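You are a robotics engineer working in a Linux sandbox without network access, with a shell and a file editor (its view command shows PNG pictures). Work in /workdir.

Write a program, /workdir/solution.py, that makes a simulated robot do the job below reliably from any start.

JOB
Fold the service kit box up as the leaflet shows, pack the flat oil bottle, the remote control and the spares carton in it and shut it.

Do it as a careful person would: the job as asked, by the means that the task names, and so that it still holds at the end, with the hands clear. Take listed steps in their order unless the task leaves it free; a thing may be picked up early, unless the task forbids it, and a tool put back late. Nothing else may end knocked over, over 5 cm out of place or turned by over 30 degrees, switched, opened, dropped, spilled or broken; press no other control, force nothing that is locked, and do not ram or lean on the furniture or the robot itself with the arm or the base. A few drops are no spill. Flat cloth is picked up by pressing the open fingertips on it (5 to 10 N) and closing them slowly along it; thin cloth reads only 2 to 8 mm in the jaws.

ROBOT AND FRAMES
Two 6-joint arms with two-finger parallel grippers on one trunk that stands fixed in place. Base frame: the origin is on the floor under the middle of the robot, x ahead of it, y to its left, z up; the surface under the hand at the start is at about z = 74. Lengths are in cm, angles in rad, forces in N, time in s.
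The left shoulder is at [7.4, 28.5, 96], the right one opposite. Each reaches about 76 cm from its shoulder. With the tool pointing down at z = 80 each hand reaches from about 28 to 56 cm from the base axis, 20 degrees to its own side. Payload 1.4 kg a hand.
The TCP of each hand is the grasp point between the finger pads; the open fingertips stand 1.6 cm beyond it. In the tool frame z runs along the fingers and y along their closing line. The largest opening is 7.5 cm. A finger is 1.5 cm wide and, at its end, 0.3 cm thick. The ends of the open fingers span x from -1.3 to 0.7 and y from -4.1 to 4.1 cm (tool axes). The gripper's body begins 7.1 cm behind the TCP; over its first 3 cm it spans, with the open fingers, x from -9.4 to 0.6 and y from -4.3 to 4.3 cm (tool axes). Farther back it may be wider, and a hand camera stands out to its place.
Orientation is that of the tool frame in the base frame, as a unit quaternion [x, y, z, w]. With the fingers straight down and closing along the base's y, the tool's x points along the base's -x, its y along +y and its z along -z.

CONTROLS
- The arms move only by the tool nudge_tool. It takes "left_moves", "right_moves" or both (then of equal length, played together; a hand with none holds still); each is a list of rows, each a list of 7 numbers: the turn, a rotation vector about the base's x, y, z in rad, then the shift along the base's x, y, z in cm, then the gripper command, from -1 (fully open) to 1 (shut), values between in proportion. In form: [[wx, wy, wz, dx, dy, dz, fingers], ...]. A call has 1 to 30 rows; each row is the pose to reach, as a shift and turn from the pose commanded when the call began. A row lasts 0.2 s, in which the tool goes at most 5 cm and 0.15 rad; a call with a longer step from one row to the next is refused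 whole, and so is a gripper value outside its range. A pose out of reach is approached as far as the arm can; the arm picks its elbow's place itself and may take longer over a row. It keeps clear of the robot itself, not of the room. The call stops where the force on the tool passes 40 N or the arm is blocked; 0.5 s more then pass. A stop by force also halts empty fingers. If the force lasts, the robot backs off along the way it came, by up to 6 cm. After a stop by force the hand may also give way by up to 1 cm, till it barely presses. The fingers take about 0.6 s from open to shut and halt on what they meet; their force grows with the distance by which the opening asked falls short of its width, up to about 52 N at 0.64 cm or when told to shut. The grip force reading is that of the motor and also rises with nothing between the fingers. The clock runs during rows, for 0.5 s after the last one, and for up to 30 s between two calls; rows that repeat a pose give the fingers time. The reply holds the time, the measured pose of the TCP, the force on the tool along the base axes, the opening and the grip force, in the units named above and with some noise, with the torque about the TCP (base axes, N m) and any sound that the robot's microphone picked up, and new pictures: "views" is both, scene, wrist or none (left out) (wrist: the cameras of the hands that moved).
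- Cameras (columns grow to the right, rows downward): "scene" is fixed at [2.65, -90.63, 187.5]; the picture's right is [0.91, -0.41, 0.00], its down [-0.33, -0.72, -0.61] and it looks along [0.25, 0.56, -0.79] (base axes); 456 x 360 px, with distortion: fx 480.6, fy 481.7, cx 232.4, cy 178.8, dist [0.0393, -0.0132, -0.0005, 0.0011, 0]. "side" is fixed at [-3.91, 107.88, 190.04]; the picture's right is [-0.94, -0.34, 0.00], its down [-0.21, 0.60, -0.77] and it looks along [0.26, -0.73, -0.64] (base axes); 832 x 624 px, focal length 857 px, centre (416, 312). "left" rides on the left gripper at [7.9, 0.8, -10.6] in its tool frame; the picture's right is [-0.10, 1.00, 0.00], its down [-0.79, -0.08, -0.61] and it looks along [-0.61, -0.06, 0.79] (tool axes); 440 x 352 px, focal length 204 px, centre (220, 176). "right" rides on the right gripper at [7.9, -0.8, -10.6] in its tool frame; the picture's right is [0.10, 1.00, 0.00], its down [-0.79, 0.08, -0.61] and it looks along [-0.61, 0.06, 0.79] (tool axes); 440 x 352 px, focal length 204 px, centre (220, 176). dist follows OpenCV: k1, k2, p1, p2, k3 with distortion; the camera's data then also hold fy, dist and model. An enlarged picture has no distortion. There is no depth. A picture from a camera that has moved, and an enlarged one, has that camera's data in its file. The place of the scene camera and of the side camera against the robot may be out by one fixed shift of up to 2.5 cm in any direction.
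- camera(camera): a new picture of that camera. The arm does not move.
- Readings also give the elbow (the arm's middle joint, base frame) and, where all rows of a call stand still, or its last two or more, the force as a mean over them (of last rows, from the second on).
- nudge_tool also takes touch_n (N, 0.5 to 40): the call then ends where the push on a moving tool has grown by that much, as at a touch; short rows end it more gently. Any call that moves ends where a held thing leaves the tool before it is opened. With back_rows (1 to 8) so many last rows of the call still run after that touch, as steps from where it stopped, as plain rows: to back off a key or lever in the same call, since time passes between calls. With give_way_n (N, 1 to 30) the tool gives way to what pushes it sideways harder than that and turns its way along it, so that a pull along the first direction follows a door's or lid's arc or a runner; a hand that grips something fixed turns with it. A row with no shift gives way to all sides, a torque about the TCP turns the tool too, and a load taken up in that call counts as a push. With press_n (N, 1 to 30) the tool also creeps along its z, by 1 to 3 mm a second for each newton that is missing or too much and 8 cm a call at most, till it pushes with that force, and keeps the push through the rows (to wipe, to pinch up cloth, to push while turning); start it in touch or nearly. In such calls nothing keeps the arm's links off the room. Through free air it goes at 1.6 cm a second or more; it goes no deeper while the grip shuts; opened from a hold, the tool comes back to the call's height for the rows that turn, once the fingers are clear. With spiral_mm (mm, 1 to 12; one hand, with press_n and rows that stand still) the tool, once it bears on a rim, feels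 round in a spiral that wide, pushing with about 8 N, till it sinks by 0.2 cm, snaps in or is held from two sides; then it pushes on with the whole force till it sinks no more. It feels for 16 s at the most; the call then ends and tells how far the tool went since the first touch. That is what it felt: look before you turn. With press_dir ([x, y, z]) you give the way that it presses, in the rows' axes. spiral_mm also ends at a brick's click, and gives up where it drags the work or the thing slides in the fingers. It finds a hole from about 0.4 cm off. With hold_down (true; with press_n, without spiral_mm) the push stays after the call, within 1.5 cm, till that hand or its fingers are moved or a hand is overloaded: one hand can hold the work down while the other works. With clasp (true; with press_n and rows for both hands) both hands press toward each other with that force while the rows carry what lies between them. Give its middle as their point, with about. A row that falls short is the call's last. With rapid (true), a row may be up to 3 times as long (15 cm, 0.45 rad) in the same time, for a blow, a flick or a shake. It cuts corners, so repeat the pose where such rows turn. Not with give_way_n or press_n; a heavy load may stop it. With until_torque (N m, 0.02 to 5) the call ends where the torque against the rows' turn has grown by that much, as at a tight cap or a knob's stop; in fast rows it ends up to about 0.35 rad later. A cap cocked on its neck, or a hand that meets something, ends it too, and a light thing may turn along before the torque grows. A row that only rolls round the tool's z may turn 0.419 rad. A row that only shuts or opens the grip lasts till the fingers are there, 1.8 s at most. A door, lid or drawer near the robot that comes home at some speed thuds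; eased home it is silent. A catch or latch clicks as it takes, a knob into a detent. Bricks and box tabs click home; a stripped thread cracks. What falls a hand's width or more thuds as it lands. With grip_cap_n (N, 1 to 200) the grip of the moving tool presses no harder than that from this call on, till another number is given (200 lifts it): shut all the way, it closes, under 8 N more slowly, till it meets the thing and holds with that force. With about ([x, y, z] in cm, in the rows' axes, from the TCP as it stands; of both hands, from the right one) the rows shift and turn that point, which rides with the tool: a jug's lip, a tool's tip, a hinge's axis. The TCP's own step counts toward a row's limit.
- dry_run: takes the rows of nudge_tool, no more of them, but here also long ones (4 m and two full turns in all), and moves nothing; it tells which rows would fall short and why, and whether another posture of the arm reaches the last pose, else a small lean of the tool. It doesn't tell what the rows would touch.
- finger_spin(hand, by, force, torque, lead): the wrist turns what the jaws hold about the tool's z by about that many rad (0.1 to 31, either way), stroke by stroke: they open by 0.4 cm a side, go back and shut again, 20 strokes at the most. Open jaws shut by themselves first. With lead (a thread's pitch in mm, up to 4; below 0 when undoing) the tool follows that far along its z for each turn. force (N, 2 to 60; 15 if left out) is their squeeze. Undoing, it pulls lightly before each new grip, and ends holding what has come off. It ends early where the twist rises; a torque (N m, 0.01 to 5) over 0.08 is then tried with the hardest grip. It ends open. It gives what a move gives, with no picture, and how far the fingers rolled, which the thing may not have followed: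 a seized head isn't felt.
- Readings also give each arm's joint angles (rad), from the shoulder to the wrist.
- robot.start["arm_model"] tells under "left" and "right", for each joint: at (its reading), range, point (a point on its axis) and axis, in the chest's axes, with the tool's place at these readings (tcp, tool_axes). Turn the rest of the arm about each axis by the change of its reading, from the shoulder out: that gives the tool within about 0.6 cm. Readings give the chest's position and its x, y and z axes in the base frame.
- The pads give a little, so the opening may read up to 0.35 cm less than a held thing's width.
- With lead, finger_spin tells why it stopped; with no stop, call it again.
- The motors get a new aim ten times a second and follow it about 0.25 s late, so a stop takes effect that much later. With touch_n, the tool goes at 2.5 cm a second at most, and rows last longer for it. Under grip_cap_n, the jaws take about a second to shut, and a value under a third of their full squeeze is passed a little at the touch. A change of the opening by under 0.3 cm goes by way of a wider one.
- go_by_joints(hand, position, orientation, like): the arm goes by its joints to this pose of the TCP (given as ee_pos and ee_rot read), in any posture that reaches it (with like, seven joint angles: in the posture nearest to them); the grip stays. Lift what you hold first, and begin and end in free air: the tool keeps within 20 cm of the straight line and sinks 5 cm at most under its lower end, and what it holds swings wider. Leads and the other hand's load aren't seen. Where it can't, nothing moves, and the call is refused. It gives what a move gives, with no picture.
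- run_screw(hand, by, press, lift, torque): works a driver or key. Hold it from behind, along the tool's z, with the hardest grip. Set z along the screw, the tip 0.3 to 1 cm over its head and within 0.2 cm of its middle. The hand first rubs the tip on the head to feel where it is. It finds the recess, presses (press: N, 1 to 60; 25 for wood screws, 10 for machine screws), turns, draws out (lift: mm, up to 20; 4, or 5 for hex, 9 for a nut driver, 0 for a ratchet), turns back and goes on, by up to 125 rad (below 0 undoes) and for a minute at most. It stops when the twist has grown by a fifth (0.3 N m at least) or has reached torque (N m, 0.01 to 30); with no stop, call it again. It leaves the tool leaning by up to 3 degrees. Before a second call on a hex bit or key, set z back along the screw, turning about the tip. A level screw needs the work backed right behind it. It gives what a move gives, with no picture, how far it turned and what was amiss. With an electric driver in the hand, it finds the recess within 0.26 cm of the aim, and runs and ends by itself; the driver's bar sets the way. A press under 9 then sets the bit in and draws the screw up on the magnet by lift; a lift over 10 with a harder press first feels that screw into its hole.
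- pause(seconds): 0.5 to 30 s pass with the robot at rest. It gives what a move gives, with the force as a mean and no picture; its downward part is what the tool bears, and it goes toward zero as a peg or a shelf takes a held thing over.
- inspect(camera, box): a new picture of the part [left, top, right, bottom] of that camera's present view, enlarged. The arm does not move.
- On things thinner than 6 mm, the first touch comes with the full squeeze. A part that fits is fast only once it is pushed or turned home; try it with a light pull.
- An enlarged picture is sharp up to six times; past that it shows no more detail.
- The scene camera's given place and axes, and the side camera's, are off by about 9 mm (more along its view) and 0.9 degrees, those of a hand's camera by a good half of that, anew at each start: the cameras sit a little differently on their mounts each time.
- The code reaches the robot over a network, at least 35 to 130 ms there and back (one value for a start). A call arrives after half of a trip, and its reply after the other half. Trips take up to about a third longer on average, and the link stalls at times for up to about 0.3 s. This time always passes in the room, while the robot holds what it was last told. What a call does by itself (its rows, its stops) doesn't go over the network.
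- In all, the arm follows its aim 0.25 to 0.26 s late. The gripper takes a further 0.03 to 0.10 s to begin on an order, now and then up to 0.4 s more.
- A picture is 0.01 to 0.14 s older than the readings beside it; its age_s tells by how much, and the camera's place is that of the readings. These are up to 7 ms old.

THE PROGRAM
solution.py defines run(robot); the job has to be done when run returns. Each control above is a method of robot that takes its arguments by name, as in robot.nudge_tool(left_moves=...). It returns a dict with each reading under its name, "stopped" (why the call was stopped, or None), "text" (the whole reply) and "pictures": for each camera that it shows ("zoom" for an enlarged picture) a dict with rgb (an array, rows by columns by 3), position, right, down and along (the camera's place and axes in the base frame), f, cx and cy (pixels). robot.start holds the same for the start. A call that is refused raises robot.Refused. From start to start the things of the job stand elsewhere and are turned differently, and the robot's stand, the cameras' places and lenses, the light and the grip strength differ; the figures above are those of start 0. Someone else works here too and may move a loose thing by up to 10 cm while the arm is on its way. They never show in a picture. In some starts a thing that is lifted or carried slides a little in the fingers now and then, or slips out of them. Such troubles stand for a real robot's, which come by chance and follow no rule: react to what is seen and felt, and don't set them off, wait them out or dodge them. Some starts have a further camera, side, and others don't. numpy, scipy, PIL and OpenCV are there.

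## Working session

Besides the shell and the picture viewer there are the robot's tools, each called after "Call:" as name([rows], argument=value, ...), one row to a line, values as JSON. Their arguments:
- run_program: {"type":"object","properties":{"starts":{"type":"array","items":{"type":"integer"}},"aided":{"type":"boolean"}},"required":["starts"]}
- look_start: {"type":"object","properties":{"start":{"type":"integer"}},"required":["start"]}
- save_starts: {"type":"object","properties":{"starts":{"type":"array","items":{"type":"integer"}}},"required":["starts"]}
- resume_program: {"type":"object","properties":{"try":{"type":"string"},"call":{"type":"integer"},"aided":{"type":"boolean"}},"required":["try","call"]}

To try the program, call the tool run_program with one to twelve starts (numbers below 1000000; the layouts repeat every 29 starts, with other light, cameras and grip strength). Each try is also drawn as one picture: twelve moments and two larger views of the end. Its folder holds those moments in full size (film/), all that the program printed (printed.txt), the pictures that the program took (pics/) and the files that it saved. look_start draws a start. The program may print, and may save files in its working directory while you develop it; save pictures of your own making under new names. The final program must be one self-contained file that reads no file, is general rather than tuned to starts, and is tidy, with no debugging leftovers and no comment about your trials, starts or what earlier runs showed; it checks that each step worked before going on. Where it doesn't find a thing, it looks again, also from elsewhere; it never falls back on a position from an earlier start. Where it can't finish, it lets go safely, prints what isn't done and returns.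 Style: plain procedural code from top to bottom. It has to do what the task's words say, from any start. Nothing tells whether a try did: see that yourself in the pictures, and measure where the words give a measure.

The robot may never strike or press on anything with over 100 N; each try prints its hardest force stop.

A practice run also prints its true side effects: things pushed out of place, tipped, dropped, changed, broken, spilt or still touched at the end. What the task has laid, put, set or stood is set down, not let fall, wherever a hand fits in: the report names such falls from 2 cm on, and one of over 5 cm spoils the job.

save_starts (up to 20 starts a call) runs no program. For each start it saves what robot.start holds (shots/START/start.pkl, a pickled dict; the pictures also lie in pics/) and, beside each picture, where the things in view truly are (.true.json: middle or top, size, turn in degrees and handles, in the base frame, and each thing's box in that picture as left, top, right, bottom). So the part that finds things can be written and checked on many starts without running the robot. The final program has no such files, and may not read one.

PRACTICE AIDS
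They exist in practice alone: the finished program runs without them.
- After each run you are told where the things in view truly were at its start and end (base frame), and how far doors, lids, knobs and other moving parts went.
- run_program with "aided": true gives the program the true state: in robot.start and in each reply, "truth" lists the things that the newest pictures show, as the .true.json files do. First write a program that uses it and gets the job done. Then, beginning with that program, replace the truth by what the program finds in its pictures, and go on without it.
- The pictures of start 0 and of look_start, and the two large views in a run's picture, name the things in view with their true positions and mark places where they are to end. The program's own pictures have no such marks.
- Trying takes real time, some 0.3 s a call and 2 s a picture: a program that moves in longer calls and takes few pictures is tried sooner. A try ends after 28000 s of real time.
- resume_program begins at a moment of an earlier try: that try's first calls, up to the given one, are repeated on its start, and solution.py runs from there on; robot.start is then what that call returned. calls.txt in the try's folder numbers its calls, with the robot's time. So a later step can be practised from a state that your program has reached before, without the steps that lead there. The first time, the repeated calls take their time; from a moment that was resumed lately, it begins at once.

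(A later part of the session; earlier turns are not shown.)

```bash
cd /workdir; cat dev/p3_setup.py
```

```text
# ---------------------------------------------------------------- getting about

def by_joints(hand, goal, via=5, start=None):
    """Goals along the joint-space line from the present goal."""
    start = start or S['goal'][hand]
    ends = [solve_arm(hand, g['p'] - TIP * g['R'][:, 2], g['R'])[0] for g in (start, {**start, **goal})]
    way = []
    for share in np.linspace(0, 1, via + 1)[1:]:
        p, R = chain(hand, ends[0] + share * (ends[1] - ends[0]))[:2]
        way.append({**goal, 'p': p + TIP * R[:, 2], 'R': R})
    return way


def outward(hand, p):
    """Level direction from the shoulder to a point."""
    return unit((p - SHOULDER[hand]) * vec(1, 1, 0))


def natural(hand, p, lean=0.0, roll=0.0, swing=0.0):
    """Fingers down at p, leaning away from the shoulder and to its left, rolled about their axis."""
    out = outward(hand, p)
    left = cross(Z, out)
    return turn(left, -lean) @ turn(out, swing) @ tool_axes(-Z, left) @ turn(Z, roll)


def rest(hand):
    p = SHOULDER[hand] + vec(24, 2 if hand == 'left' else -2, -2)
    return {'p': p, 'R': natural(hand, p), 'f': np.zeros(3)}


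def room(hand, goal):
    return solve_arm(hand, goal['p'] - TIP * goal['R'][:, 2], goal['R'])[1]


def viewpoint(hand, target, roll, swing, height):
    """A goal from which the hand's camera has the target a little above the fingertips in its picture."""
    best = None
    for lean in np.arange(-0.3, 0.71, 0.1):
        p = target + height * Z
        for _ in range(3):
            R = natural(hand, p, lean, roll, swing)
            eye, sight = R @ vec(7.9, 0, -12.2), R @ vec(-0.45, 0, 0.89)
            p = target + sight * (height + eye[2]) / sight[2] - eye
        goal = {'p': p, 'R': R, 'w': OPEN}
        score = min(room(hand, goal), 0.2) * 5 - abs(lean) * 0.3
        if best is None or score > best[0]:
            best = score, goal
    return best[1]


def survey():
    """Both hands look at the flat blank from several postures."""
    views = []
    for hand in HANDS:
        move(step=4, **{OTHER[hand]: by_joints(OTHER[hand], rest(OTHER[hand]))})
        for roll, swing, height, y in ((0, 0, 18, 7), (1.2, 0.25, 11, 2), (0.2, -0.35, 9, 10), (-1.2, -0.1, 14, 7), (-0.4, 0.35, 9, 0)):
            goal = viewpoint(hand, on_box(0, y), roll, swing, height)
            if room(hand, goal) > 0.03:
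                reply = move(step=4, views='wrist', **{hand: by_joints(hand, goal)})
                views.append(take_view(hand, reply['pictures'][hand]))
    agree = calibrate(views)
    for hand in HANDS:
        S['goal'][hand]['p'], S['goal'][hand]['R'] = hand_pose(hand)
    return agree


# Corners of the gripper's body and of the camera, and balls round them, from the fingertips in tool axes.
HULL = np.array([(x, y, z) for x in (-9.4, 0.6) for y in (-4.3, 4.3) for z in (-8.7, -14)]
                + [(x, y, z) for x in (6, 10) for y in (-3, 3) for z in (-11.5, -15)])
BODY = np.array([(-2, 2, -10.5, 3), (-2, -2, -10.5, 3), (-7, 2, -10.5, 3), (-7, -2, -10.5, 3), (-4.8, 0, -14, 5.8),
                 (3, 0, -13, 1.5), (8.3, 0, -12.7, 2.5)])
FINGER = np.array([(0, 0.1, -0.3, 0.5), (-0.3, 0.2, -1.5, 0.8), (-1.3, 0.2, -1.8, 0.6), (-0.3, 0.3, -3, 0.8), (-1.4, 0.3, -3, 0.7),
                   (-2.5, 0.3, -3.2, 0.7), (-0.6, 0.7, -5, 1.1), (-2.3, 0.7, -5, 1), (-3.9, 0.7, -5, 1), (-1, 1.2, -7, 1.5),
                   (-3.5, 1.2, -7, 1.5), (-5.7, 1.2, -7, 1.5), (-7.9, 1.2, -7.3, 1.4)])


def arm_balls(hand, goal, commanded=False):
    """Middles and radii of balls that hold the arm at a goal, or at the command that gives the goal's force."""
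    q = solve_arm(hand, goal['p'] - TIP * goal['R'][:, 2], goal['R'])[0]
    p, R, at, _ = chain(hand, q + torques(hand, q, goal) / STIFF if commanded else q)
    arm = [at[4]] + [at[3] + share * (at[2] - at[3]) for share in (0, 0.25, 0.5, 0.75, 1)]
    finger = FINGER + vec(0, goal['w'] / 2, 0, 0)
    tool = np.vstack([BODY, finger, finger * vec(1, -1, 1, 1)])
    return np.vstack([p + (tool[:, :3] + TIP * Z) @ R.T, arm]), np.r_[tool[:, 3], 6.8, [6] * 5]


def card_balls(*changes):
    """Small balls all over those parts of the card that stand up, now and with the given angles changed."""
    points = [np.full((1, 3), 999.0)]
    for change in ({},) + changes:
        for name, (R, t) in panel_frames(with_angles(change)).items():
            low, high = np.min(PANELS[name][3], 0), np.max(PANELS[name][3], 0)
            grid = np.meshgrid(*[np.linspace(a, b, int(b - a) + 2) for a, b in zip(low, high)], [0])
            points.append(np.reshape(grid, (3, -1)).T @ R.T + t)
    points = np.vstack(points)
    points = points[points[:, 2] > S['est']['table'][0] + 1.5]
    return points, np.full(len(points), 0.3)


def gap(a, b):
    return (cdist(a[0], b[0]) - a[1][:, None] - b[1]).min()


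def away_from(balls, point):
    """The balls apart from those level with a point or below it that lie close by."""
    keep = (np.linalg.norm(balls[0] - point, axis=1) > 6) | (balls[0][:, 2] > point[2] + 0.3)
    return balls[0][keep], balls[1][keep]


def swept(hand, goals):
    balls = [arm_balls(hand, goal) for goal in goals] + [arm_balls(hand, goal, True) for goal in goals if np.any(goal['f'])]
    return tuple(map(np.concatenate, zip(*balls)))


def margin(hand, goal):
    """Room to the joint limits, the bench, the leaflet and the robot's own stand; above 0 the goal can be used."""
    q, left = solve_arm(hand, goal['p'] - TIP * goal['R'][:, 2], goal['R'])
    if left < 0.03:
        return left - 0.03
    p, _, at, _ = chain(hand, q)
    if np.any(goal['f']):
        aim = q + torques(hand, q, goal) / STIFF
        left = min(left, (aim - LOW).min(), (HIGH - aim).min(), (11.8 - np.linalg.norm(chain(hand, aim)[0] - p)) / 10)
    hull = goal['p'] + HULL @ goal['R'].T
    points, radius = np.vstack([hull, at[3:5]]), np.r_[np.full(len(hull), 1.5), 5.5, 5.5]
    stand = np.maximum.reduce([points[:, 0] - 15, points[:, 2] - 89.3, np.abs(points[:, 1]) - 42]) - radius
    heights = hull[:, 2] - S['est']['table'][0]
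    leaflet = np.interp(hull[:, 1], MAP_Y, S['far']) + 0.35 * heights - hull[:, 0] - 1.5
    return min(left - 0.03, stand.min() / 20, (heights.min() - 1) / 20, leaflet.min() / 10)


def ranked(hand, way, options, cost):
    """The options whose way(hand, *option) the hand can follow, as (merit, option, goals), best first."""
    found = []
    for option in itertools.product(*options):
        goals, least = way(hand, *option), 0.2
        for goal in goals:
            least = min(least, margin(hand, goal))
            if least < 0:
                break
        else:
            found.append((least - cost(hand, *option), option, goals))
    return sorted(found, key=lambda f: -f[0])


def choose(way, options, cost, hands=HANDS):
    """The hand and the options that suit a way best and keep its body off the card."""
    card = card_balls()
    found = [(*f, hand) for hand in hands for f in ranked(hand, way, options, cost)]
    for _, option, goals, hand in sorted(found, key=lambda f: -f[0]):
        if all(gap(arm_balls(hand, goal), away_from(card, goal['p'])) > 0 for goal in goals):
            return hand, option
    raise Trouble('no hand can reach the work')


def aim(tip, R, w=0.0, finger=0, f=(0, 0, 0)):
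    """The goal that puts one fingertip (1 or -1; 0 for their middle) at tip."""
    return {'p': tip - finger * w / 2 * R[:, 1], 'R': R, 'w': w, 'e': finger * w / 2, 'f': vec(*f)}


def above(hand, goal, height):
    """A goal raised, and leant outward as far as the arm needs for that."""
    p = goal['p'] + height * Z
    tries = [{**goal, 'p': p, 'R': turn(cross(outward(hand, p), Z), lean) @ goal['R'], 'f': np.zeros(3)}
             for lean in np.arange(0, 0.5, 0.06)]
    return next((g for g in tries if room(hand, g) > 0.04), tries[0])


def choose_pair(way, options, cost, spots, force, *changes):
    """A hand and options for the work, and the goal with which the other hand holds the card down meanwhile.
    spots lists (price, point) where it may do so."""
    def holding(hand, spot, lean, roll, swing):
        return [aim(spots[spot][1], natural(hand, spots[spot][1], lean, roll, swing), f=-force * Z)]

    best, card = (-np.inf, None), card_balls(*changes)
    spots = [spot for spot in spots if spot[1][0] > S['edge'] + 2]
    for hand in HANDS:
        works = ranked(hand, way, options, cost)[:40]
        holds = works and ranked(OTHER[hand], holding,
                                 (range(len(spots)), (-0.15, 0.05, 0.25, 0.45, 0.7), np.arange(-1.6, 1.7, 0.8), (-0.5, -0.25, 0, 0.25, 0.5)),
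                                 lambda hand, spot, lean, roll, swing: spots[spot][0] + 0.4 * (lean ** 2 + swing ** 2))
        holds = [(h[0], h[2][0], arm_balls(OTHER[hand], h[2][0])) for h in holds]
        holds = [h for h in holds if gap(h[2], away_from(card, h[1]['p'])) > 1]
        for merit, option, goals in works:
            busy = swept(hand, goals + [above(hand, goals[0], 7), above(hand, goals[-1], 7)])
            for worth, hold, still in holds:
                if merit + worth <= best[0]:
                    break
                free = gap(busy, still)
                if free > 2.5 and merit + worth + min(free - 5, 0) / 30 > best[0]:
                    best = merit + worth + min(free - 5, 0) / 30, (hand, option, hold)
    if best[1] is None:
        raise Trouble('the two hands cannot reach the work together')
    return best[1]


def joints_of(hand, goal):
    return solve_arm(hand, goal['p'] - TIP * goal['R'][:, 2], goal['R'])[0]


def route(hand, now, goal, other):
    """The best of a few ways through free air, and how clear it keeps of the other arm's balls."""
    a, b, home = joints_of(hand, now), joints_of(hand, goal), joints_of(hand, rest(hand))
    floor = min(now['p'][2], goal['p'][2]) - 1
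    mix = lambda q, r, joints: np.where(np.isin(np.arange(6), joints), r, q)
    best = None
    for stops in ([], [mix(a, b, [5])], [mix(b, a, [5])], [mix(home, a, [5]), mix(home, b, [5])],
                  [mix(a, home, [1, 2, 3]), mix(b, home, [1, 2, 3])], [mix(a, home, [0]), mix(b, home, [0])]):
        way = []
        for q, r in zip([a] + stops, stops + [b]):
            for share in np.linspace(0, 1, 2 + int(np.abs((r - q) * vec(7, 7, 6, 4, 4, 3)).max()))[1:]:
                p, R = chain(hand, q + share * (r - q))[:2]
                way.append(above(hand, {**goal, 'p': p + TIP * R[:, 2], 'R': R}, max(floor - (p + TIP * R[:, 2])[2], 0)))
        way[-1] = goal
        clear = gap(swept(hand, way), other) - 9 * (min(margin(hand, g) for g in way) < -0.03)
        if best is None or clear > best[0] + 0.1:
            best = clear, way
        if clear > 1.5:
            break
    return best


def over_card(hand, way):
    """The goals, raised where the card stands high near them."""
    card, raised = card_balls()[0], []
    for goal in way:
        top = card[np.linalg.norm(card[:, :2] - goal['p'][:2], axis=1) < 9, 2].max(initial=0)
        raised.append(above(hand, goal, max(top + 2.2 - goal['p'][2], 0)))
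    return raised


def fly(ways, views=None):
    """Lead the hands along their ways through free air, and over whatever card stands up."""
    ways = {hand: over_card(hand, [S['goal'][hand]] + way) + way[-1:] for hand, way in ways.items()}
    for hand, way in ways.items():
        ways[hand] = [b for a, b in zip([S['goal'][hand]] + way, way) if np.linalg.norm(a['R'] - b['R']) + np.linalg.norm(a['p'] - b['p']) > 0.05] or way[-1:]
    reply = move(step=4.5, views=views, **ways)
    for hand, way in ways.items():
        if 'held thing' in (reply['stopped'] or '') and S.get('carrying'):
            raise Trouble('what the %s hand held has slipped out' % hand)
        if reply['stopped'] or np.linalg.norm(miss(hand)) > 1.5:
            say('fly', hand, miss(hand))
            resume_from_readings(hand)
            reply = move(views=views, **{hand: [above(hand, S['goal'][hand], 2), way[-1]]})
            if reply['stopped'] or np.linalg.norm(miss(hand)) > 1.5:
                resume_from_readings(hand)
                raise Trouble('the %s hand did not get through' % hand)
    return reply


def travel(hand, goal, views=None):
    """Through free air to a goal, clear of the other arm."""
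    now = {**S['goal'][hand], 'f': np.zeros(3)}
    clear, way = route(hand, now, {**now, **goal}, arm_balls(OTHER[hand], S['goal'][OTHER[hand]]))
    if clear < 0: say('route', hand, clear)
    return fly({hand: way}, views)


def withdraw():
    """The hands go back to their resting places together, keeping their rolls.
    After a stop their commands are known only roughly, so they are set anew there."""
    ways = {}
    for hand in HANDS:
        p, R = chain(hand, np.r_[joints_of(hand, rest(hand))[:5], joints_of(hand, S['goal'][hand])[5]])[:2]
        if np.linalg.norm(p + TIP * R[:, 2] - S['goal'][hand]['p']) > 1:
            ways[hand] = by_joints(hand, {'p': p + TIP * R[:, 2], 'R': R, 'f': np.zeros(3)})
    if ways:
        fly(ways)
    if S.pop('astray', False):
        for hand in HANDS:
            p, R = S['cmd'][hand]
            call('go_by_joints', hand=hand, position=p.tolist(), orientation=Rotation.from_matrix(R).as_quat().tolist(),
                 like=list(S['reply'][hand + '_joint angles']))
            S['trim'][hand] = np.zeros(6)


def back_off(hand, length):
    """Let the force go and draw the hand back along its fingers."""
    goal = S['goal'][hand]
    move(**{hand: [{'f': np.zeros(3)}, above(hand, {**goal, 'p': goal['p'] - length * goal['R'][:, 2]}, 0)]})


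def release():
    """After a mishap: stop pushing, set down what is held, let go and lift both hands."""
    for hand in HANDS:
        p, R = hand_pose(hand)
        width = S['reply'][hand + '_grip_width']
        move(**{hand: {'p': p, 'R': R, 'f': np.zeros(3)}})
        if S.get('carrying') == hand and width > 1.5:
            move(step=1, touch_n=8, **{hand: above(hand, S['goal'][hand], S['est']['table'][0] + 0.5 - p[2])})
        move(still=2, grip_cap_n=200, **{hand: {'w': min(width + 1.5, OPEN) if width > 0.1 else 0}})
    S['carrying'] = None
    for hand in sorted(HANDS, key=lambda hand: -S['goal'][hand]['p'][2]):
        low = S['est']['table'][0] + 13 - S['goal'][hand]['p'][2]
        if low > 0:
            move(**{hand: above(hand, S['goal'][hand], low)})


def fingertip(hand):
    """Where the fingertip that does the work is."""
    p, R = hand_pose(hand)
    return p + S['goal'][hand]['e'] * R[:, 1]


def lacking(hand):
    """How far the working fingertip is short of its goal, and the force that would make that up in free air."""
    goal = S['goal'][hand]
    short = goal['p'] + goal['e'] * goal['R'][:, 1] - fingertip(hand)
    lever = np.column_stack([torques(hand, S['want'][hand], {**goal, 'f': d}) for d in np.eye(3)])
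    return short, np.linalg.solve(100 * lever.T @ (lever / STIFF[:, None]), short)


def capped(v, most):
    return v * min(1, most / (np.linalg.norm(v) + 1e-9))


def push(hand, goals, most=14, gain=0.6):
    """Along the goals one by one, adding to their forces what the fingertip turns out to need."""
    more = np.zeros(3)
    for goal in goals:
        if move(step=0.7, views=V, **{hand: {**goal, 'f': capped(goal['f'] + more, most)}})['stopped']:
            raise Trouble('the %s hand was stopped while pushing' % hand)
        short, force = lacking(hand)
        trace(hand)
        if np.linalg.norm(short) > 3.5:
            move(**{hand: {'f': np.zeros(3)}})
            raise Trouble('the %s hand lost its touch' % hand)
        more = S['goal'][hand]['f'] - goal['f'] + gain * force


def take_hold(hand, hold):
    travel(hand, above(hand, hold, 7))
    move(still=2, **{hand: [above(hand, hold, 0.5), above(hand, hold, 0.2), hold]})
    if np.linalg.norm(miss(hand)) > 1.6:
        raise Trouble('the %s hand did not come down on the card' % hand)


def let_go(hand):
    move(**{hand: [{'f': np.zeros(3)}, above(hand, S['goal'][hand], 7)]})


def spots_at(xs, ys, best=(0, 0), price=0.01):
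    """Places on the card to hold it down at, dearer the farther they lie from the best one."""
    return [(price * np.hypot(x - best[0], y - best[1]), on_box(x, y, CARD)) for x in xs for y in ys]


# ---------------------------------------------------------------- looking

def wrist_views(reply):
    return [take_view(hand, pic) for hand, pic in reply['pictures'].items() if hand in HANDS]


def scene_view():
    """The scene camera's picture of the box, enlarged."""
    scene = S['scene']
    corners = np.array([on_box(x, y, z) for x in (-17, 17) for y in (-20, 34) for z in (0, 8)])
    pixels = np.clip(project(scene, camera_pose(scene, S['est']), corners), 0, scene['rgb'].shape[1::-1])
    if np.ptp(pixels, axis=0).min() < 30:
        return []
    box = [int(v) for v in (*pixels.min(0), *pixels.max(0))]
    return [take_view('scene', call('inspect', camera='scene', box=box)['pictures']['zoom'])]


def look_around(stations):
    """Both hands look over the bench from stations (x, y to the hand's own side, lean, turn outward)."""
    views = []
    for x, y, lean, swing in stations:
        ways = {}
        for hand, sign in zip(HANDS, (1, -1)):
            R = turn(Z, sign * swing) @ turn(Y, -lean) @ tool_axes(-Z, Y)
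            ways[hand] = by_joints(hand, {'p': vec(x, sign * y, S['est']['table'][0] + 27), 'R': R, 'w': 0.0})
        views += wrist_views(fly(ways, 'wrist'))
    return views


def observe(name=None):
    """The hands look along the box from its two ends, and the estimates follow what they see."""
    withdraw()
    views, ways = scene_view(), {}
    for end, y in ((-1, -18), (1, 32)):
        def way(hand, back, lean):
            R = tool_axes(box_dir(0, -0.3 * end, -1) + lean * X, box_dir(end, 0))
            return over_card(hand, [{'p': on_box(0, y, 22) - back * X, 'R': R, 'w': 0.0, 'f': np.zeros(3)}])

        hand = 'left' if box_dir(0, end)[1] > 0 else 'right'
        found = ranked(hand, way, ((0, 5, 10, 15), (0, 0.25, 0.5)), lambda hand, back, lean: 0.05 * back + lean)
        if found:
            ways[hand] = by_joints(hand, found[0][2][0])
    views += wrist_views(fly(ways, 'wrist')) if ways else []
    S['views'] = views
    track(views, name)


def until(done, name, step, *args, tries=4):
    """Do a step, look at what came of it, and go on till it has worked. name is the panel that it bends."""
    for attempt in range(tries + 1):
        if done():
            return
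        if attempt == tries:
            raise Trouble('%s did not work' % ' '.join([step.__name__.replace('_', ' ')] + [a for a in args if isinstance(a, str)]))
        try:
            step(*args)
        except Trouble as why:
            print('Trying again:', why)
            say('TROUBLE', why)
            release()
        observe(name)
```

```bash
cd /workdir; cat dev/p4_fold.py
```

```text
# ---------------------------------------------------------------- sliding the box

def passage(target, share):
    """The estimates with the box part of the way to a target (x, y, turn); it turns first."""
    now = S['est']['box']
    return {**S['est'], 'box': now + (target - now) * vec(share, share, min(1.5 * share, 1))}


def crease(name):
    """A point of a panel's crease, its axis, the way the unfolded panel lies from it, and the inner normal there."""
    parent, point, axis, _ = PANELS[name]
    R, t = panel_frames(S['est'])[parent]
    return t + R @ vec(*point, 0), R @ axis, R @ cross(Z, axis), R[:, 2]


def askew(axis, out, tilt, lean, finger):
    """Fingers down across a crease: tilted over it, leaning along it, the given finger on the outside."""
    return turn(axis, tilt) @ turn(out, lean) @ tool_axes(-Z, finger * out)


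def slide(target):
    """One hand presses on the base and the other on the lid, and they slide the card to the target."""
    change = target - S['est']['box']
    steps = 2 + int((np.linalg.norm(change[:2]) + 25 * abs(change[2])) / 3)

    def way(hand, x, y, lean, swing):
        places = [origin + axes @ vec(x, y, CARD) for origin, axes in (box_frame(passage(target, k / steps)) for k in range(steps + 1))]
        goals = [aim(p, natural(hand, p, lean, 0, swing), f=-8 * Z) for p in places]
        for a, b in zip(goals, goals[1:]):
            b['f'] = b['f'] + capped(20 * (b['p'] - a['p']), 4)
        return goals

    ways = {}
    for hand, sign in zip(HANDS, (1, -1)):
        y = 21 if sign * box_dir(0, 1)[1] > 0 else -2
        xs = [x for x in (-7, -4, 0, 4, 7) if on_box(x, y)[0] > S['edge'] + 3]
        option = choose(way, (xs, (y,), (0, 0.2, 0.4, 0.6), (-0.25, 0, 0.25)),
                        lambda hand, x, y, lean, swing: 0.01 * abs(x) + 0.3 * lean ** 2 + 0.1 * abs(swing + 0.25 * sign), (hand,))[1]
        ways[hand] = way(hand, *option)
        say('slide', hand, option)
    withdraw()
    fly({hand: by_joints(hand, above(hand, ways[hand][0], 7)) for hand in HANDS})
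    move(still=2, **{hand: [above(hand, way[0], 0.5), above(hand, way[0], 0.2), way[0]] for hand, way in ways.items()})
    if max(np.linalg.norm(miss(hand)) for hand in HANDS) > 1.6:
        raise Trouble('the hands did not come down on the card')
    more = {hand: np.zeros(3) for hand in HANDS}
    for k in [*range(1, steps + 1), steps, steps, steps]:
        move(step=0.8, **{hand: {**way[k], 'f': way[k]['f'] + more[hand]} for hand, way in ways.items()}); trace('left'); trace('right')
        for hand in HANDS:
            more[hand] = capped(more[hand] - capped(0.9 * miss(hand) * vec(1, 1, 0), 2), 5)
        if k == steps and max(np.linalg.norm(miss(hand)[:2]) for hand in HANDS) < 0.5:
            break
    move(**{hand: [{'f': np.zeros(3)}, above(hand, way[-1], 7)] for hand, way in ways.items()})
    S['est']['box'] = target.copy()


def drag(target):
    """A hand takes one of the upright side walls and draws the box to the target."""
    def pose(hand, name, place, lean, finger, share, w=0.0):
        origin, axes = box_frame(passage(target, share))
        _, point, axis, _ = PANELS[name]
        return aim(origin + axes @ vec(point[0], place, 2.2), axes @ askew(axis, cross(Z, axis), 0, lean, finger), w)

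    hand, option = choose(lambda hand, *o: [pose(hand, *o, share) for share in (0, 0.5, 1)],
                          (upright_sides(), (-3, 0), np.arange(-0.6, 0.61, 0.15), (1, -1)),
                          lambda hand, name, place, lean, finger: 0.01 * abs(place) + 0.2 * lean ** 2)
    say('drag', hand, option)
    withdraw()
    start = pose(hand, *option, 0, 4.6)
    travel(hand, above(hand, start, 6))
    move(**{hand: start})
    move(still=4, grip_cap_n=30, **{hand: {'w': 0}})
    move(step=1.5, **{hand: [pose(hand, *option, share) for share in np.linspace(0.1, 1, 10)]}); trace(hand)
    settle(hand)
    move(still=2, grip_cap_n=200, **{hand: {'w': 3.4}})
    move(**{hand: above(hand, S['goal'][hand], 6)})
    S['est']['box'] = target.copy()


def upright_sides():
    return [name for name in ('side+', 'side-') if 68 < angle(name) < 105]


def bring(name=None):
    """Have the box at the work place; for a panel on the robot's side, with its crease over the bench."""
    target = S['place'].copy()
    inward = 9 if name is None else 12.2 if crease(name)[2][0] < -0.5 else 7
    target[0] = max(target[0], S['edge'] + inward)
    until(lambda: (np.abs(S['est']['box'] - target) < (1.2, 2.2, 0.09)).all(), None, drag if upright_sides() else slide, target)


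# ---------------------------------------------------------------- folding

LENGTH = {'side': 4.82, 'wing': 4.05, 'flap': 3.92, 'inner': 4.64, 'front': 10.1}
# Force (N) at the free edge under which a crease gives way.
YIELD = {'side': 4.7, 'wing': 5.2, 'flap': 7, 'inner': 5.5, 'front': 3}
# Points on the shut fingers, from their tips in tool axes.
SHUT = np.array([(x, side * np.interp(h, (0, 3, 7), (0.25, 0.7, 2.3)), -h) for h in np.arange(0, 7, 0.25)
                 for x in np.linspace(0.5, -0.5 - 0.87 * h, 5) for side in (1, -1)])
POSTURES = ((-0.15, 0.05, 0.25, 0.45, 0.65), np.arange(-1.8, 1.9, 0.3), (-0.5, -0.25, 0, 0.25, 0.5))


def springs_back(bent):
    """The angle at which a crease comes to rest after it was bent so far."""
    return 0.63 * (bent - 12)


def raised(name):
    """The angle by which a panel's free edge stands up, as seen from its crease."""
    if name != 'front':
        return angle(name)
    R, t = panel_frames(S['est'])['inner']
    at, _, out, up = crease('front')
    edge = t + R @ vec(0, -18.3, 0) - at
    return np.arctan2(edge @ up, edge @ out) / DEG


def break_crease(name, places):
    """One fingertip holds the flat card down inside the crease. The other finger grips the panel's cut edge,
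    which sticks to it and comes up as the hand tilts over."""
    at, axis, out, up = crease(name)
    length, need = LENGTH[name.strip('+-')], YIELD[name.strip('+-')]
    inside = 6.7 - length

    def pose(place, lean, finger, tilt, w, press=0.0, share=1.0):
        tip = at + place * box_dir(*np.abs(PANELS[name][2])) - inside * out + CARD / 2 * up
        goal = aim(tip, askew(axis, out, tilt * DEG, lean, finger), w + 0.6, -finger, -press * (Z + 0.24 * out))
        return {**goal, 'w': w, 'e': share * goal['e']}

    def span(tilt):
        lift = max(0.1 + inside * np.sin(tilt * DEG), 0)
        return np.sqrt(length ** 2 - lift ** 2) + inside * np.cos(tilt * DEG)

    hand, (*option, press, top) = choose(
        lambda hand, *o: [pose(*o[:3], -2, 7.4, o[3]), pose(*o[:3], o[4], 6, o[3])],
        (places, np.arange(-0.2, 0.21, 0.05), (1, -1), (20, 17.5, 15), (30, 21)),
        lambda hand, place, lean, finger, press, top: 0.01 * abs(place - np.mean(places)) + 10 * lean ** 2 - 0.03 * press - 0.005 * top)
    say('break', name, hand, option, press, top)
    withdraw()
    # The outer fingertip has to skim the bench: any higher it misses the edge, any lower it sticks there.
    dip = S['dip'].get(name, -2.9 + 0.7 * out @ outward(hand, at))
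    shut = span(top) - 1.8
    travel(hand, above(hand, pose(*option, dip, 7.4), 6))
    for again in (True, False):
        start = pose(*option, dip, 7.4)
        move(grip_cap_n=200, **{hand: [{'f': np.zeros(3), 'w': 7.4}, above(hand, start, 0.7)]})
        settle(hand)
        move(step=0.4, **{hand: [start, pose(*option, dip, 7.4, press, 0.8)]}); trace(hand)
        if not -1.2 < miss(hand)[2] < 1.2:
            raise Trouble('the fingers did not come down on the card')
        reply = move(still=6, grip_cap_n=2.5 * need, **{hand: {**pose(*option, dip, 6.4, press, 0.8), 'w': shut}}); trace(hand, 'dip %.1f' % dip)
        width, met = reply[hand + '_grip_width'], reply[hand + '_finger_force'] > 3
        sticks = met and not 5.85 < width < 6.72
        dip = S['dip'][name] = dip + (0.8 if sticks else -0.6)
        if met and not sticks or not again:
            break
    off = np.clip(width + 0.1 - span(0), -1, 0.3)
    move(**{hand: [{**pose(*option, tilt, span(tilt) + off, press), 'w': shut} for tilt in np.linspace(0, top, 1 + top // 3)]}); trace(hand)
    call('pause', seconds=2)
    move(step=0.7, **{hand: [pose(*option, top, OPEN, 10), pose(*option, 10, OPEN)]})
    move(grip_cap_n=200, **{hand: above(hand, pose(*option, 10, OPEN), 7)}, views=LAST); trace(hand)
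    expect({'top': 10} if name == 'inner' else {name: 16})


def push_over(name, places, spots, force, upto):
    """The other hand holds the card down while a finger gets under a panel's raised edge and takes it over."""
    at, axis, out, up = crease(name)
    length, need = LENGTH[name.strip('+-')], YIELD[name.strip('+-')]
    begin, felt = raised(name), np.zeros(3)
    need *= 1 if begin < 40 else 0.4
    lap = np.clip(length * np.sin(begin * DEG) - 0.2, 0.5, 1.4)

    def pose(place, tilt, lean, finger, a, off=0.0):
        ray, normal = turn(axis, a * DEG) @ out, turn(axis, a * DEG) @ up
        if a < 90:
            tip = length * ray - CARD / 2 * normal - np.interp(a, (45, 80), (lap, 1.4)) * up + off * out
            f = need * np.clip((a - begin) / max(begin + 5, 14), 0, 1) * normal - np.interp(a, (30, 60, 90), (7.5, 3.5, 0)) * ray
        else:
            tip, f = (length - 1.4) * ray - (CARD / 2 + off) * normal, need * (1.2 if 'side' in name else 1.45) * normal
        return aim(at + place * box_dir(*np.abs(PANELS[name][2])) + tip + felt, askew(axis, out, tilt, lean, finger),
                   6.5, finger, f * (off == 0))

    hand, option, hold = choose_pair(
        lambda hand, *o: [pose(*o, begin, 0.9), pose(*o, max(begin, 35)), pose(*o, 90), pose(*o, upto)],
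        (places, (-0.06, -0.13, -0.2), np.arange(-0.6, 0.61, 0.15), (1, -1)),
        lambda hand, place, tilt, lean, finger: 0.015 * abs(place - np.mean(places)) + 0.5 * lean ** 2 + 0.3 * tilt,
        spots, force, {name: 90}, {name: upto})
    say('push', name, hand, option, 'hold', held(hold))
    withdraw()
    take_hold(OTHER[hand], hold); trace(OTHER[hand])
    felt += S['felt'].get((name, hand), 0)
    start = pose(*option, begin, 1)
    travel(hand, above(hand, start, 7))
    move(**{hand: above(hand, start, 0.6)})
    settle(hand)
    if begin < 40:
        if begin < 20:
            floor = {**start, 'p': vec(*start['p'][:2], on_box(0, 0)[2] + start['p'][2] - (start['p'] + start['e'] * start['R'][:, 1])[2])}
            move(step=0.4, still=2, **{hand: {**floor, 'f': -3 * Z}}); trace(hand)
            felt[2] = np.clip(miss(hand)[2], 0, 0.6)
        edge = pose(*option, begin)
        move(step=0.35, still=2, views=V, **{hand: [pose(*option, begin, 1), {**edge, 'f': -2 * out}, {'f': -5 * out}]}); trace(hand)
        if begin < 28:
            felt += np.clip(miss(hand) @ out, -1, 0.8) * out
            S['felt'][name, hand] = felt
        move(step=0.5, views=V, **{hand: [pose(*option, begin + more) for more in (6, 14, 24)]}); trace(hand)
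    else:
        move(**{hand: start})
    last = 136 if 'side' in name else upto
    steps = [a for a in (35, 52, 68, 84, 100, 114, 126, 136, 145) if begin + (30 if begin < 40 else 5) < a < last - 3]
    push(hand, [pose(*option, a) for a in steps + [last, last]])
    for a, harder in ((140, 8), (144, 11), (upto, 13)) if upto > last else ():
        goal = pose(*option, a)
        move(step=0.5, still=3, views=V, **{hand: {**goal, 'f': harder * unit(goal['f'])}}); trace(hand)
        if np.linalg.norm(miss(hand)) > 3:
            raise Trouble('the %s hand lost its touch' % hand)
        if miss(hand) @ unit(goal['f']) > 0.8:
            break
    if upto > 100:
        call('pause', seconds=12); trace(OTHER[hand])
    back = np.linspace(upto, 0.55 * upto, 4)[1:]
    move(step=1, views=LAST, **{hand: [pose(*option, a, 0.1) for a in back] + [above(hand, pose(*option, back[-1] - 10, 1), 6)]}); trace(hand)
    let_go(OTHER[hand])
    expect({name: springs_back(upto)})


def fold_panel(name):
    """One step toward a folded panel: off the bench if it lies flat, and else over."""
    bring(name if name[-1] in '+-' else None)
    sign = 1 if '+' in name else -1
    places = {'side': (-5, -2.5, 0, 2.5, 5), 'wing': (19, 21, 23, 25), 'flap': (-3, 0, 3), 'front': (-2, 0, 2)}[name.strip('+-')]
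    if LENGTH[name.strip('+-')] * np.sin(min(raised(name), 90) * DEG) < 0.5:
        break_crease('inner' if name == 'front' else name, places)
    elif 'side' in name:
        push_over(name, places, spots_at(-sign * vec(0, 2, 4, 5.5), (-3, 0, 3)), 22, 148)
    elif 'wing' in name:
        push_over(name, (22, 25), spots_at(sign * vec(-4, -1, 2), (14.5, 17), (2 * sign, 18), 0.02), 17, 153)
    elif name == 'flap':
        push_over(name, (-4, 0, 4), spots_at((-5, 0, 5), (19, 21), (0, 22)), 19, 92)
    else:
        push_over(name, places, spots_at((-3, 0, 3), (-1, 1, 3, 5)), 22, 92)


def turn_ear(name):
    """The shut fingers go round the corner and take the ear in with them."""
    bring()
    sx, sy = (1 if '+' in name else -1), (1 if 'rear' in name else -1)
    begin, upto = angle(name), 152
    steps = [a for a in (8, 22, 38, 58, 78, 100, 120, 138) if begin < a < upto] + [upto, upto]
    frames = {a: panel_frames(with_angles({name: a}))[name] for a in (begin, 8, 22, 38, 58, 80, 90, 100, 120, *steps)}

    def touch(R, a):
        """The fingertips' place on the blank, and from there to the point of the fingers that meets the ear."""
        share = np.clip(a / 70, 0, 1)
        place = vec(sx * (11.3 + 1.7 * share), sy * (13.1 - 1.4 * share), 0)
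        points = SHUT @ R.T @ frames[a][0]
        points = points[(np.abs(place + points)[:, :2] < (14.85, 13.8)).all(1)]
        return place, points[points[:, 2].argmax()]

    def pose(hand, lean, roll, swing, a, off=0.0, force=0.0):
        R, (axes, origin) = natural(hand, on_box(sx * 10, sy * 9), lean, roll, swing), frames[a]
        place, lead = touch(R, a)
        return aim(origin + axes @ (place - (CARD / 2 + lead[2] + off) * Z), R, f=force * axes[:, 2])

    def cost(hand, lean, roll, swing):
        R = natural(hand, on_box(sx * 10, sy * 9), lean, roll, swing)
        high = max(abs(sum(touch(R, a))[0]) - 10.15 for a in (8, 22, 38))
        return 0.15 * (lean ** 2 + swing ** 2) + 0.3 * max(high - 2.3, 0) + 0.08 * touch(R, upto)[1][2]

    hand, option, hold = choose_pair(
        lambda hand, *o: [pose(hand, *o, begin, 1.2), pose(hand, *o, 58 if begin < 58 else 100), pose(hand, *o, upto)],
        POSTURES, cost, spots_at(-sx * vec(-4, 0, 4), -sy * vec(-2, 2, 6), price=0.005), 20)
    say('ear', name, hand, option, 'hold', held(hold))
    withdraw()
    take_hold(OTHER[hand], hold)
    start = pose(hand, *option, begin, 1.2)
    travel(hand, above(hand, start, 6))
    move(**{hand: start})
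    push(hand, [pose(hand, *option, a, 0, 1.5) for a in steps], most=6)
    call('pause', seconds=6)
    move(step=1, views=LAST, **{hand: [pose(hand, *option, a, 0.1) for a in (120, 90, 80)] + [above(hand, pose(hand, *option, 80), 6)]}); trace(hand)
    let_go(OTHER[hand])
    expect({name: springs_back(upto)})


def stand_up(name):
    """One fingertip holds the base down while the other finger presses a side wall upright."""
    bring(name)
    at, axis, out, up = crease(name)

    def pose(place, tilt, lean, finger, w, force=0):
        R = askew(axis, out, tilt, lean, finger)
        return aim(at + place * box_dir(0, 1) - 1.5 * out + CARD / 2 * up, R, w, -finger, -force * Z)

    hand, option = choose(lambda hand, *o: [pose(*o, 4.5, 10), above(hand, pose(*o, 4.5), 7)],
                          ((-2, 0, 2), (0.03, 0.1, 0.2, 0.3), np.arange(-0.6, 0.61, 0.15), (1, -1)),
                          lambda hand, place, tilt, lean, finger: 0.01 * abs(place) + 0.4 * lean ** 2 + 0.3 * tilt)
    say('stand', name, hand, option)
    withdraw()
    travel(hand, above(hand, pose(*option, 5), 8))
    move(**{hand: [pose(*option, 5), pose(*option, 5, 10)]}); trace(hand)
    shut = 1.5 * np.cos(option[1]) - 4.7 * np.sin(option[1]) - 0.2
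    move(step=0.5, still=4, grip_cap_n=4, **{hand: pose(*option, max(shut, 0.5), 10)}); trace(hand)
    move(step=0.7, grip_cap_n=200, **{hand: [pose(*option, 4.5, 10), pose(*option, 4.5)]})
    move(views=LAST, **{hand: above(hand, pose(*option, 4.5), 8)}); trace(hand)
    expect({name: 88})


def roll_front():
    """One finger raises the front wall and takes the inner wall over the ears; then both squeeze it home."""
    bring()
    axis, out = box_dir(-1, 0), box_dir(0, -1)
    now = vec(angle('front'), angle('top'), angle('inner'))

    def pose(place, lean, finger, angles, tilt, f, off=0.0):
        angles = np.maximum(angles, now * vec(0, 1, 1))
        R, t = panel_frames(with_angles(dict(zip(('front', 'top', 'inner'), angles))))['inner']
        tip = t + R @ vec(place, np.interp(sum(angles), (100, 150), (-16.0, -17.0)), -CARD / 2) + off * out
        w = np.interp(sum(angles), (80, 110), (2, 5.5))
        if sum(angles) > 190:
            w = (on_box(0, -8.3) - tip) @ out / np.cos(tilt * DEG)
        return aim(tip, askew(axis, out, tilt * DEG, lean, finger), w, -finger, box_dir(0, *f))

    def straddle(place, lean, finger, y, z, tilt, w, f):
        return aim(on_box(place, y, z), askew(axis, out, tilt * DEG, lean, finger), w, -finger, box_dir(0, *f))

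    def way(hand, *o):
        if now[1] + now[2] < 70:
            goals = [pose(*o, now, -25, (0, 0), 3.3), pose(*o, now, -25, (0, 0)),
                     pose(*o, (70, now[1] + 4, now[2] + 4), -22, (1.5, 0)), pose(*o, (87, now[1] + 9, now[2] + 9), -15, (3, -1)),
                     pose(*o, (90, 28, 16), -15, (4, -4)), pose(*o, (90, 52, 20), -15, (3, -6.5))]
        else:
            goals = [straddle(*o, y, 6.3, -25, 7, (f, 0)) for y, f in ((-8.5, 0), (-5, 1.5), (-2.1, 3))]
        return goals + [pose(*o, (90, 72, 22), -15, (2.5, -8)), pose(*o, (90, 90, 26), -15, (2.5, -8)),
                        pose(*o, (90, 95, 38), -12, (3, -8)), pose(*o, (90, 95, 55), -6, (3, -6))]

    def squeeze(*o):
        return [straddle(*o, y, z, 8, w, (2, -3)) for y, z, w in ((-5.5, 2.3, 3.4), (-6.1, 2, 2.1), (-6.7, 1.9, 1.4), (-7.3, 1.9, 0.68))]

    hand, option, hold = choose_pair(lambda hand, *o: way(hand, *o)[::2] + squeeze(*o)[::3],
                                     ((-1.5, 0, 1.5), np.arange(-0.45, 0.46, 0.15), (1, -1)),
                                     lambda hand, place, lean, finger: 0.01 * abs(place) + 0.5 * lean ** 2,
                                     spots_at((-3, 0, 3), (1, 3, 5, 7)), 22)
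    say('roll', hand, option, 'hold', held(hold))
    goals = way(hand, *option)
    withdraw()
    take_hold(OTHER[hand], hold); trace(OTHER[hand])
    travel(hand, above(hand, goals[0], 5))
    move(views=V, **{hand: goals[0]}); trace(hand)
    push(hand, goals[1:], gain=0.4)
    heard = ''
    for goal in squeeze(*option):
        heard += move(step=0.5, still=3, views=V, **{hand: goal})['text']; trace(hand)
    for stroke in range(3):
        if stroke and 'heard: click' not in heard:
            move(still=2, **{hand: {**straddle(*option, -7, 2, 8, 1.6, (1, 0))}})
            move(step=0.7, **{hand: straddle(*option, -7, 3, 8, 1.6, (1, 0))}); trace(hand)
        for cap, down in ((9, 3), (12, 10), (16, 16), (20, 22), (12, 22)):
            if 'heard: click' not in heard:
                heard += move(step=0.5, still=4, grip_cap_n=cap, views=V, **{hand: {'w': 0, 'f': box_dir(0, 1, -down)}})['text']; trace(hand)
    move(still=2, grip_cap_n=200, **{hand: {'w': 3, 'f': np.zeros(3)}})
    move(views=LAST, **{hand: above(hand, S['goal'][hand], 9)}); trace(hand)
    let_go(OTHER[hand])
    expect({'front': 90, 'top': 80, 'inner': 99})


def raise_back():
    """One hand takes the flap and lifts the lid and the back wall by it."""
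    bring()
    begin = max(angle('back'), 0)
    frames = {a: panel_frames(with_angles({'back': max(a, begin)}))['flap'] for a in range(0, 91, 10)}

    def pose(hand, place, lean, finger, first, top, a, w=0.0, force=0.0):
        axes, origin = frames[a]
        tilt = max(first, angle('flap') - 90 + a)
        return aim(origin + axes @ vec(place, 29.4, 0), askew(box_dir(1, 0), box_dir(0, 1), tilt * DEG, lean, finger), w,
                   f=force * turn(box_dir(1, 0), a * DEG) @ box_dir(0, 0.5, 1))

    hand, option, hold = choose_pair(
        lambda hand, *o: [pose(hand, *o, a) for a in (0, o[-1], 30)],
        ((-4, 0, 4), np.arange(-0.6, 0.61, 0.15), (1, -1), (-30, -22), (60, 70, 80, 90)),
        lambda hand, place, lean, finger, first, top: 0.005 * abs(place) + 0.3 * lean ** 2 + 0.003 * (first - top),
        spots_at((-4, 0, 4), (-3, 0)), 16)
    say('raise', hand, option, 'hold', held(hold))
    withdraw()
    take_hold(OTHER[hand], hold)
    start, top = pose(hand, *option, 0, 4), option[-1]
    start['p'] = start['p'] + box_dir(0, 0.5, 0.6)
    travel(hand, {**start, 'p': start['p'] - 6 * start['R'][:, 2]})
    move(**{hand: start}); trace(hand)
    move(still=5, grip_cap_n=25, **{hand: pose(hand, *option, 0)}); trace(hand)
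    move(step=1.2, **{hand: [pose(hand, *option, a, 0, 1.5) for a in range(10, top + 1, 10)]}); trace(hand)
    call('pause', seconds=8)
    move(step=1.2, **{hand: [pose(hand, *option, a) for a in range(top - 10, top // 2 - 5, -10)]}); trace(hand)
    move(still=2, grip_cap_n=200, **{hand: {'w': 4}})
    away = S['goal'][hand]['p'] - 5 * S['goal'][hand]['R'][:, 2]
    move(views=LAST, **{hand: [{'p': away}, {'p': away + 3 * Z}]}); trace(hand)
    let_go(OTHER[hand])
    expect({'back': 0.3 * top})
```

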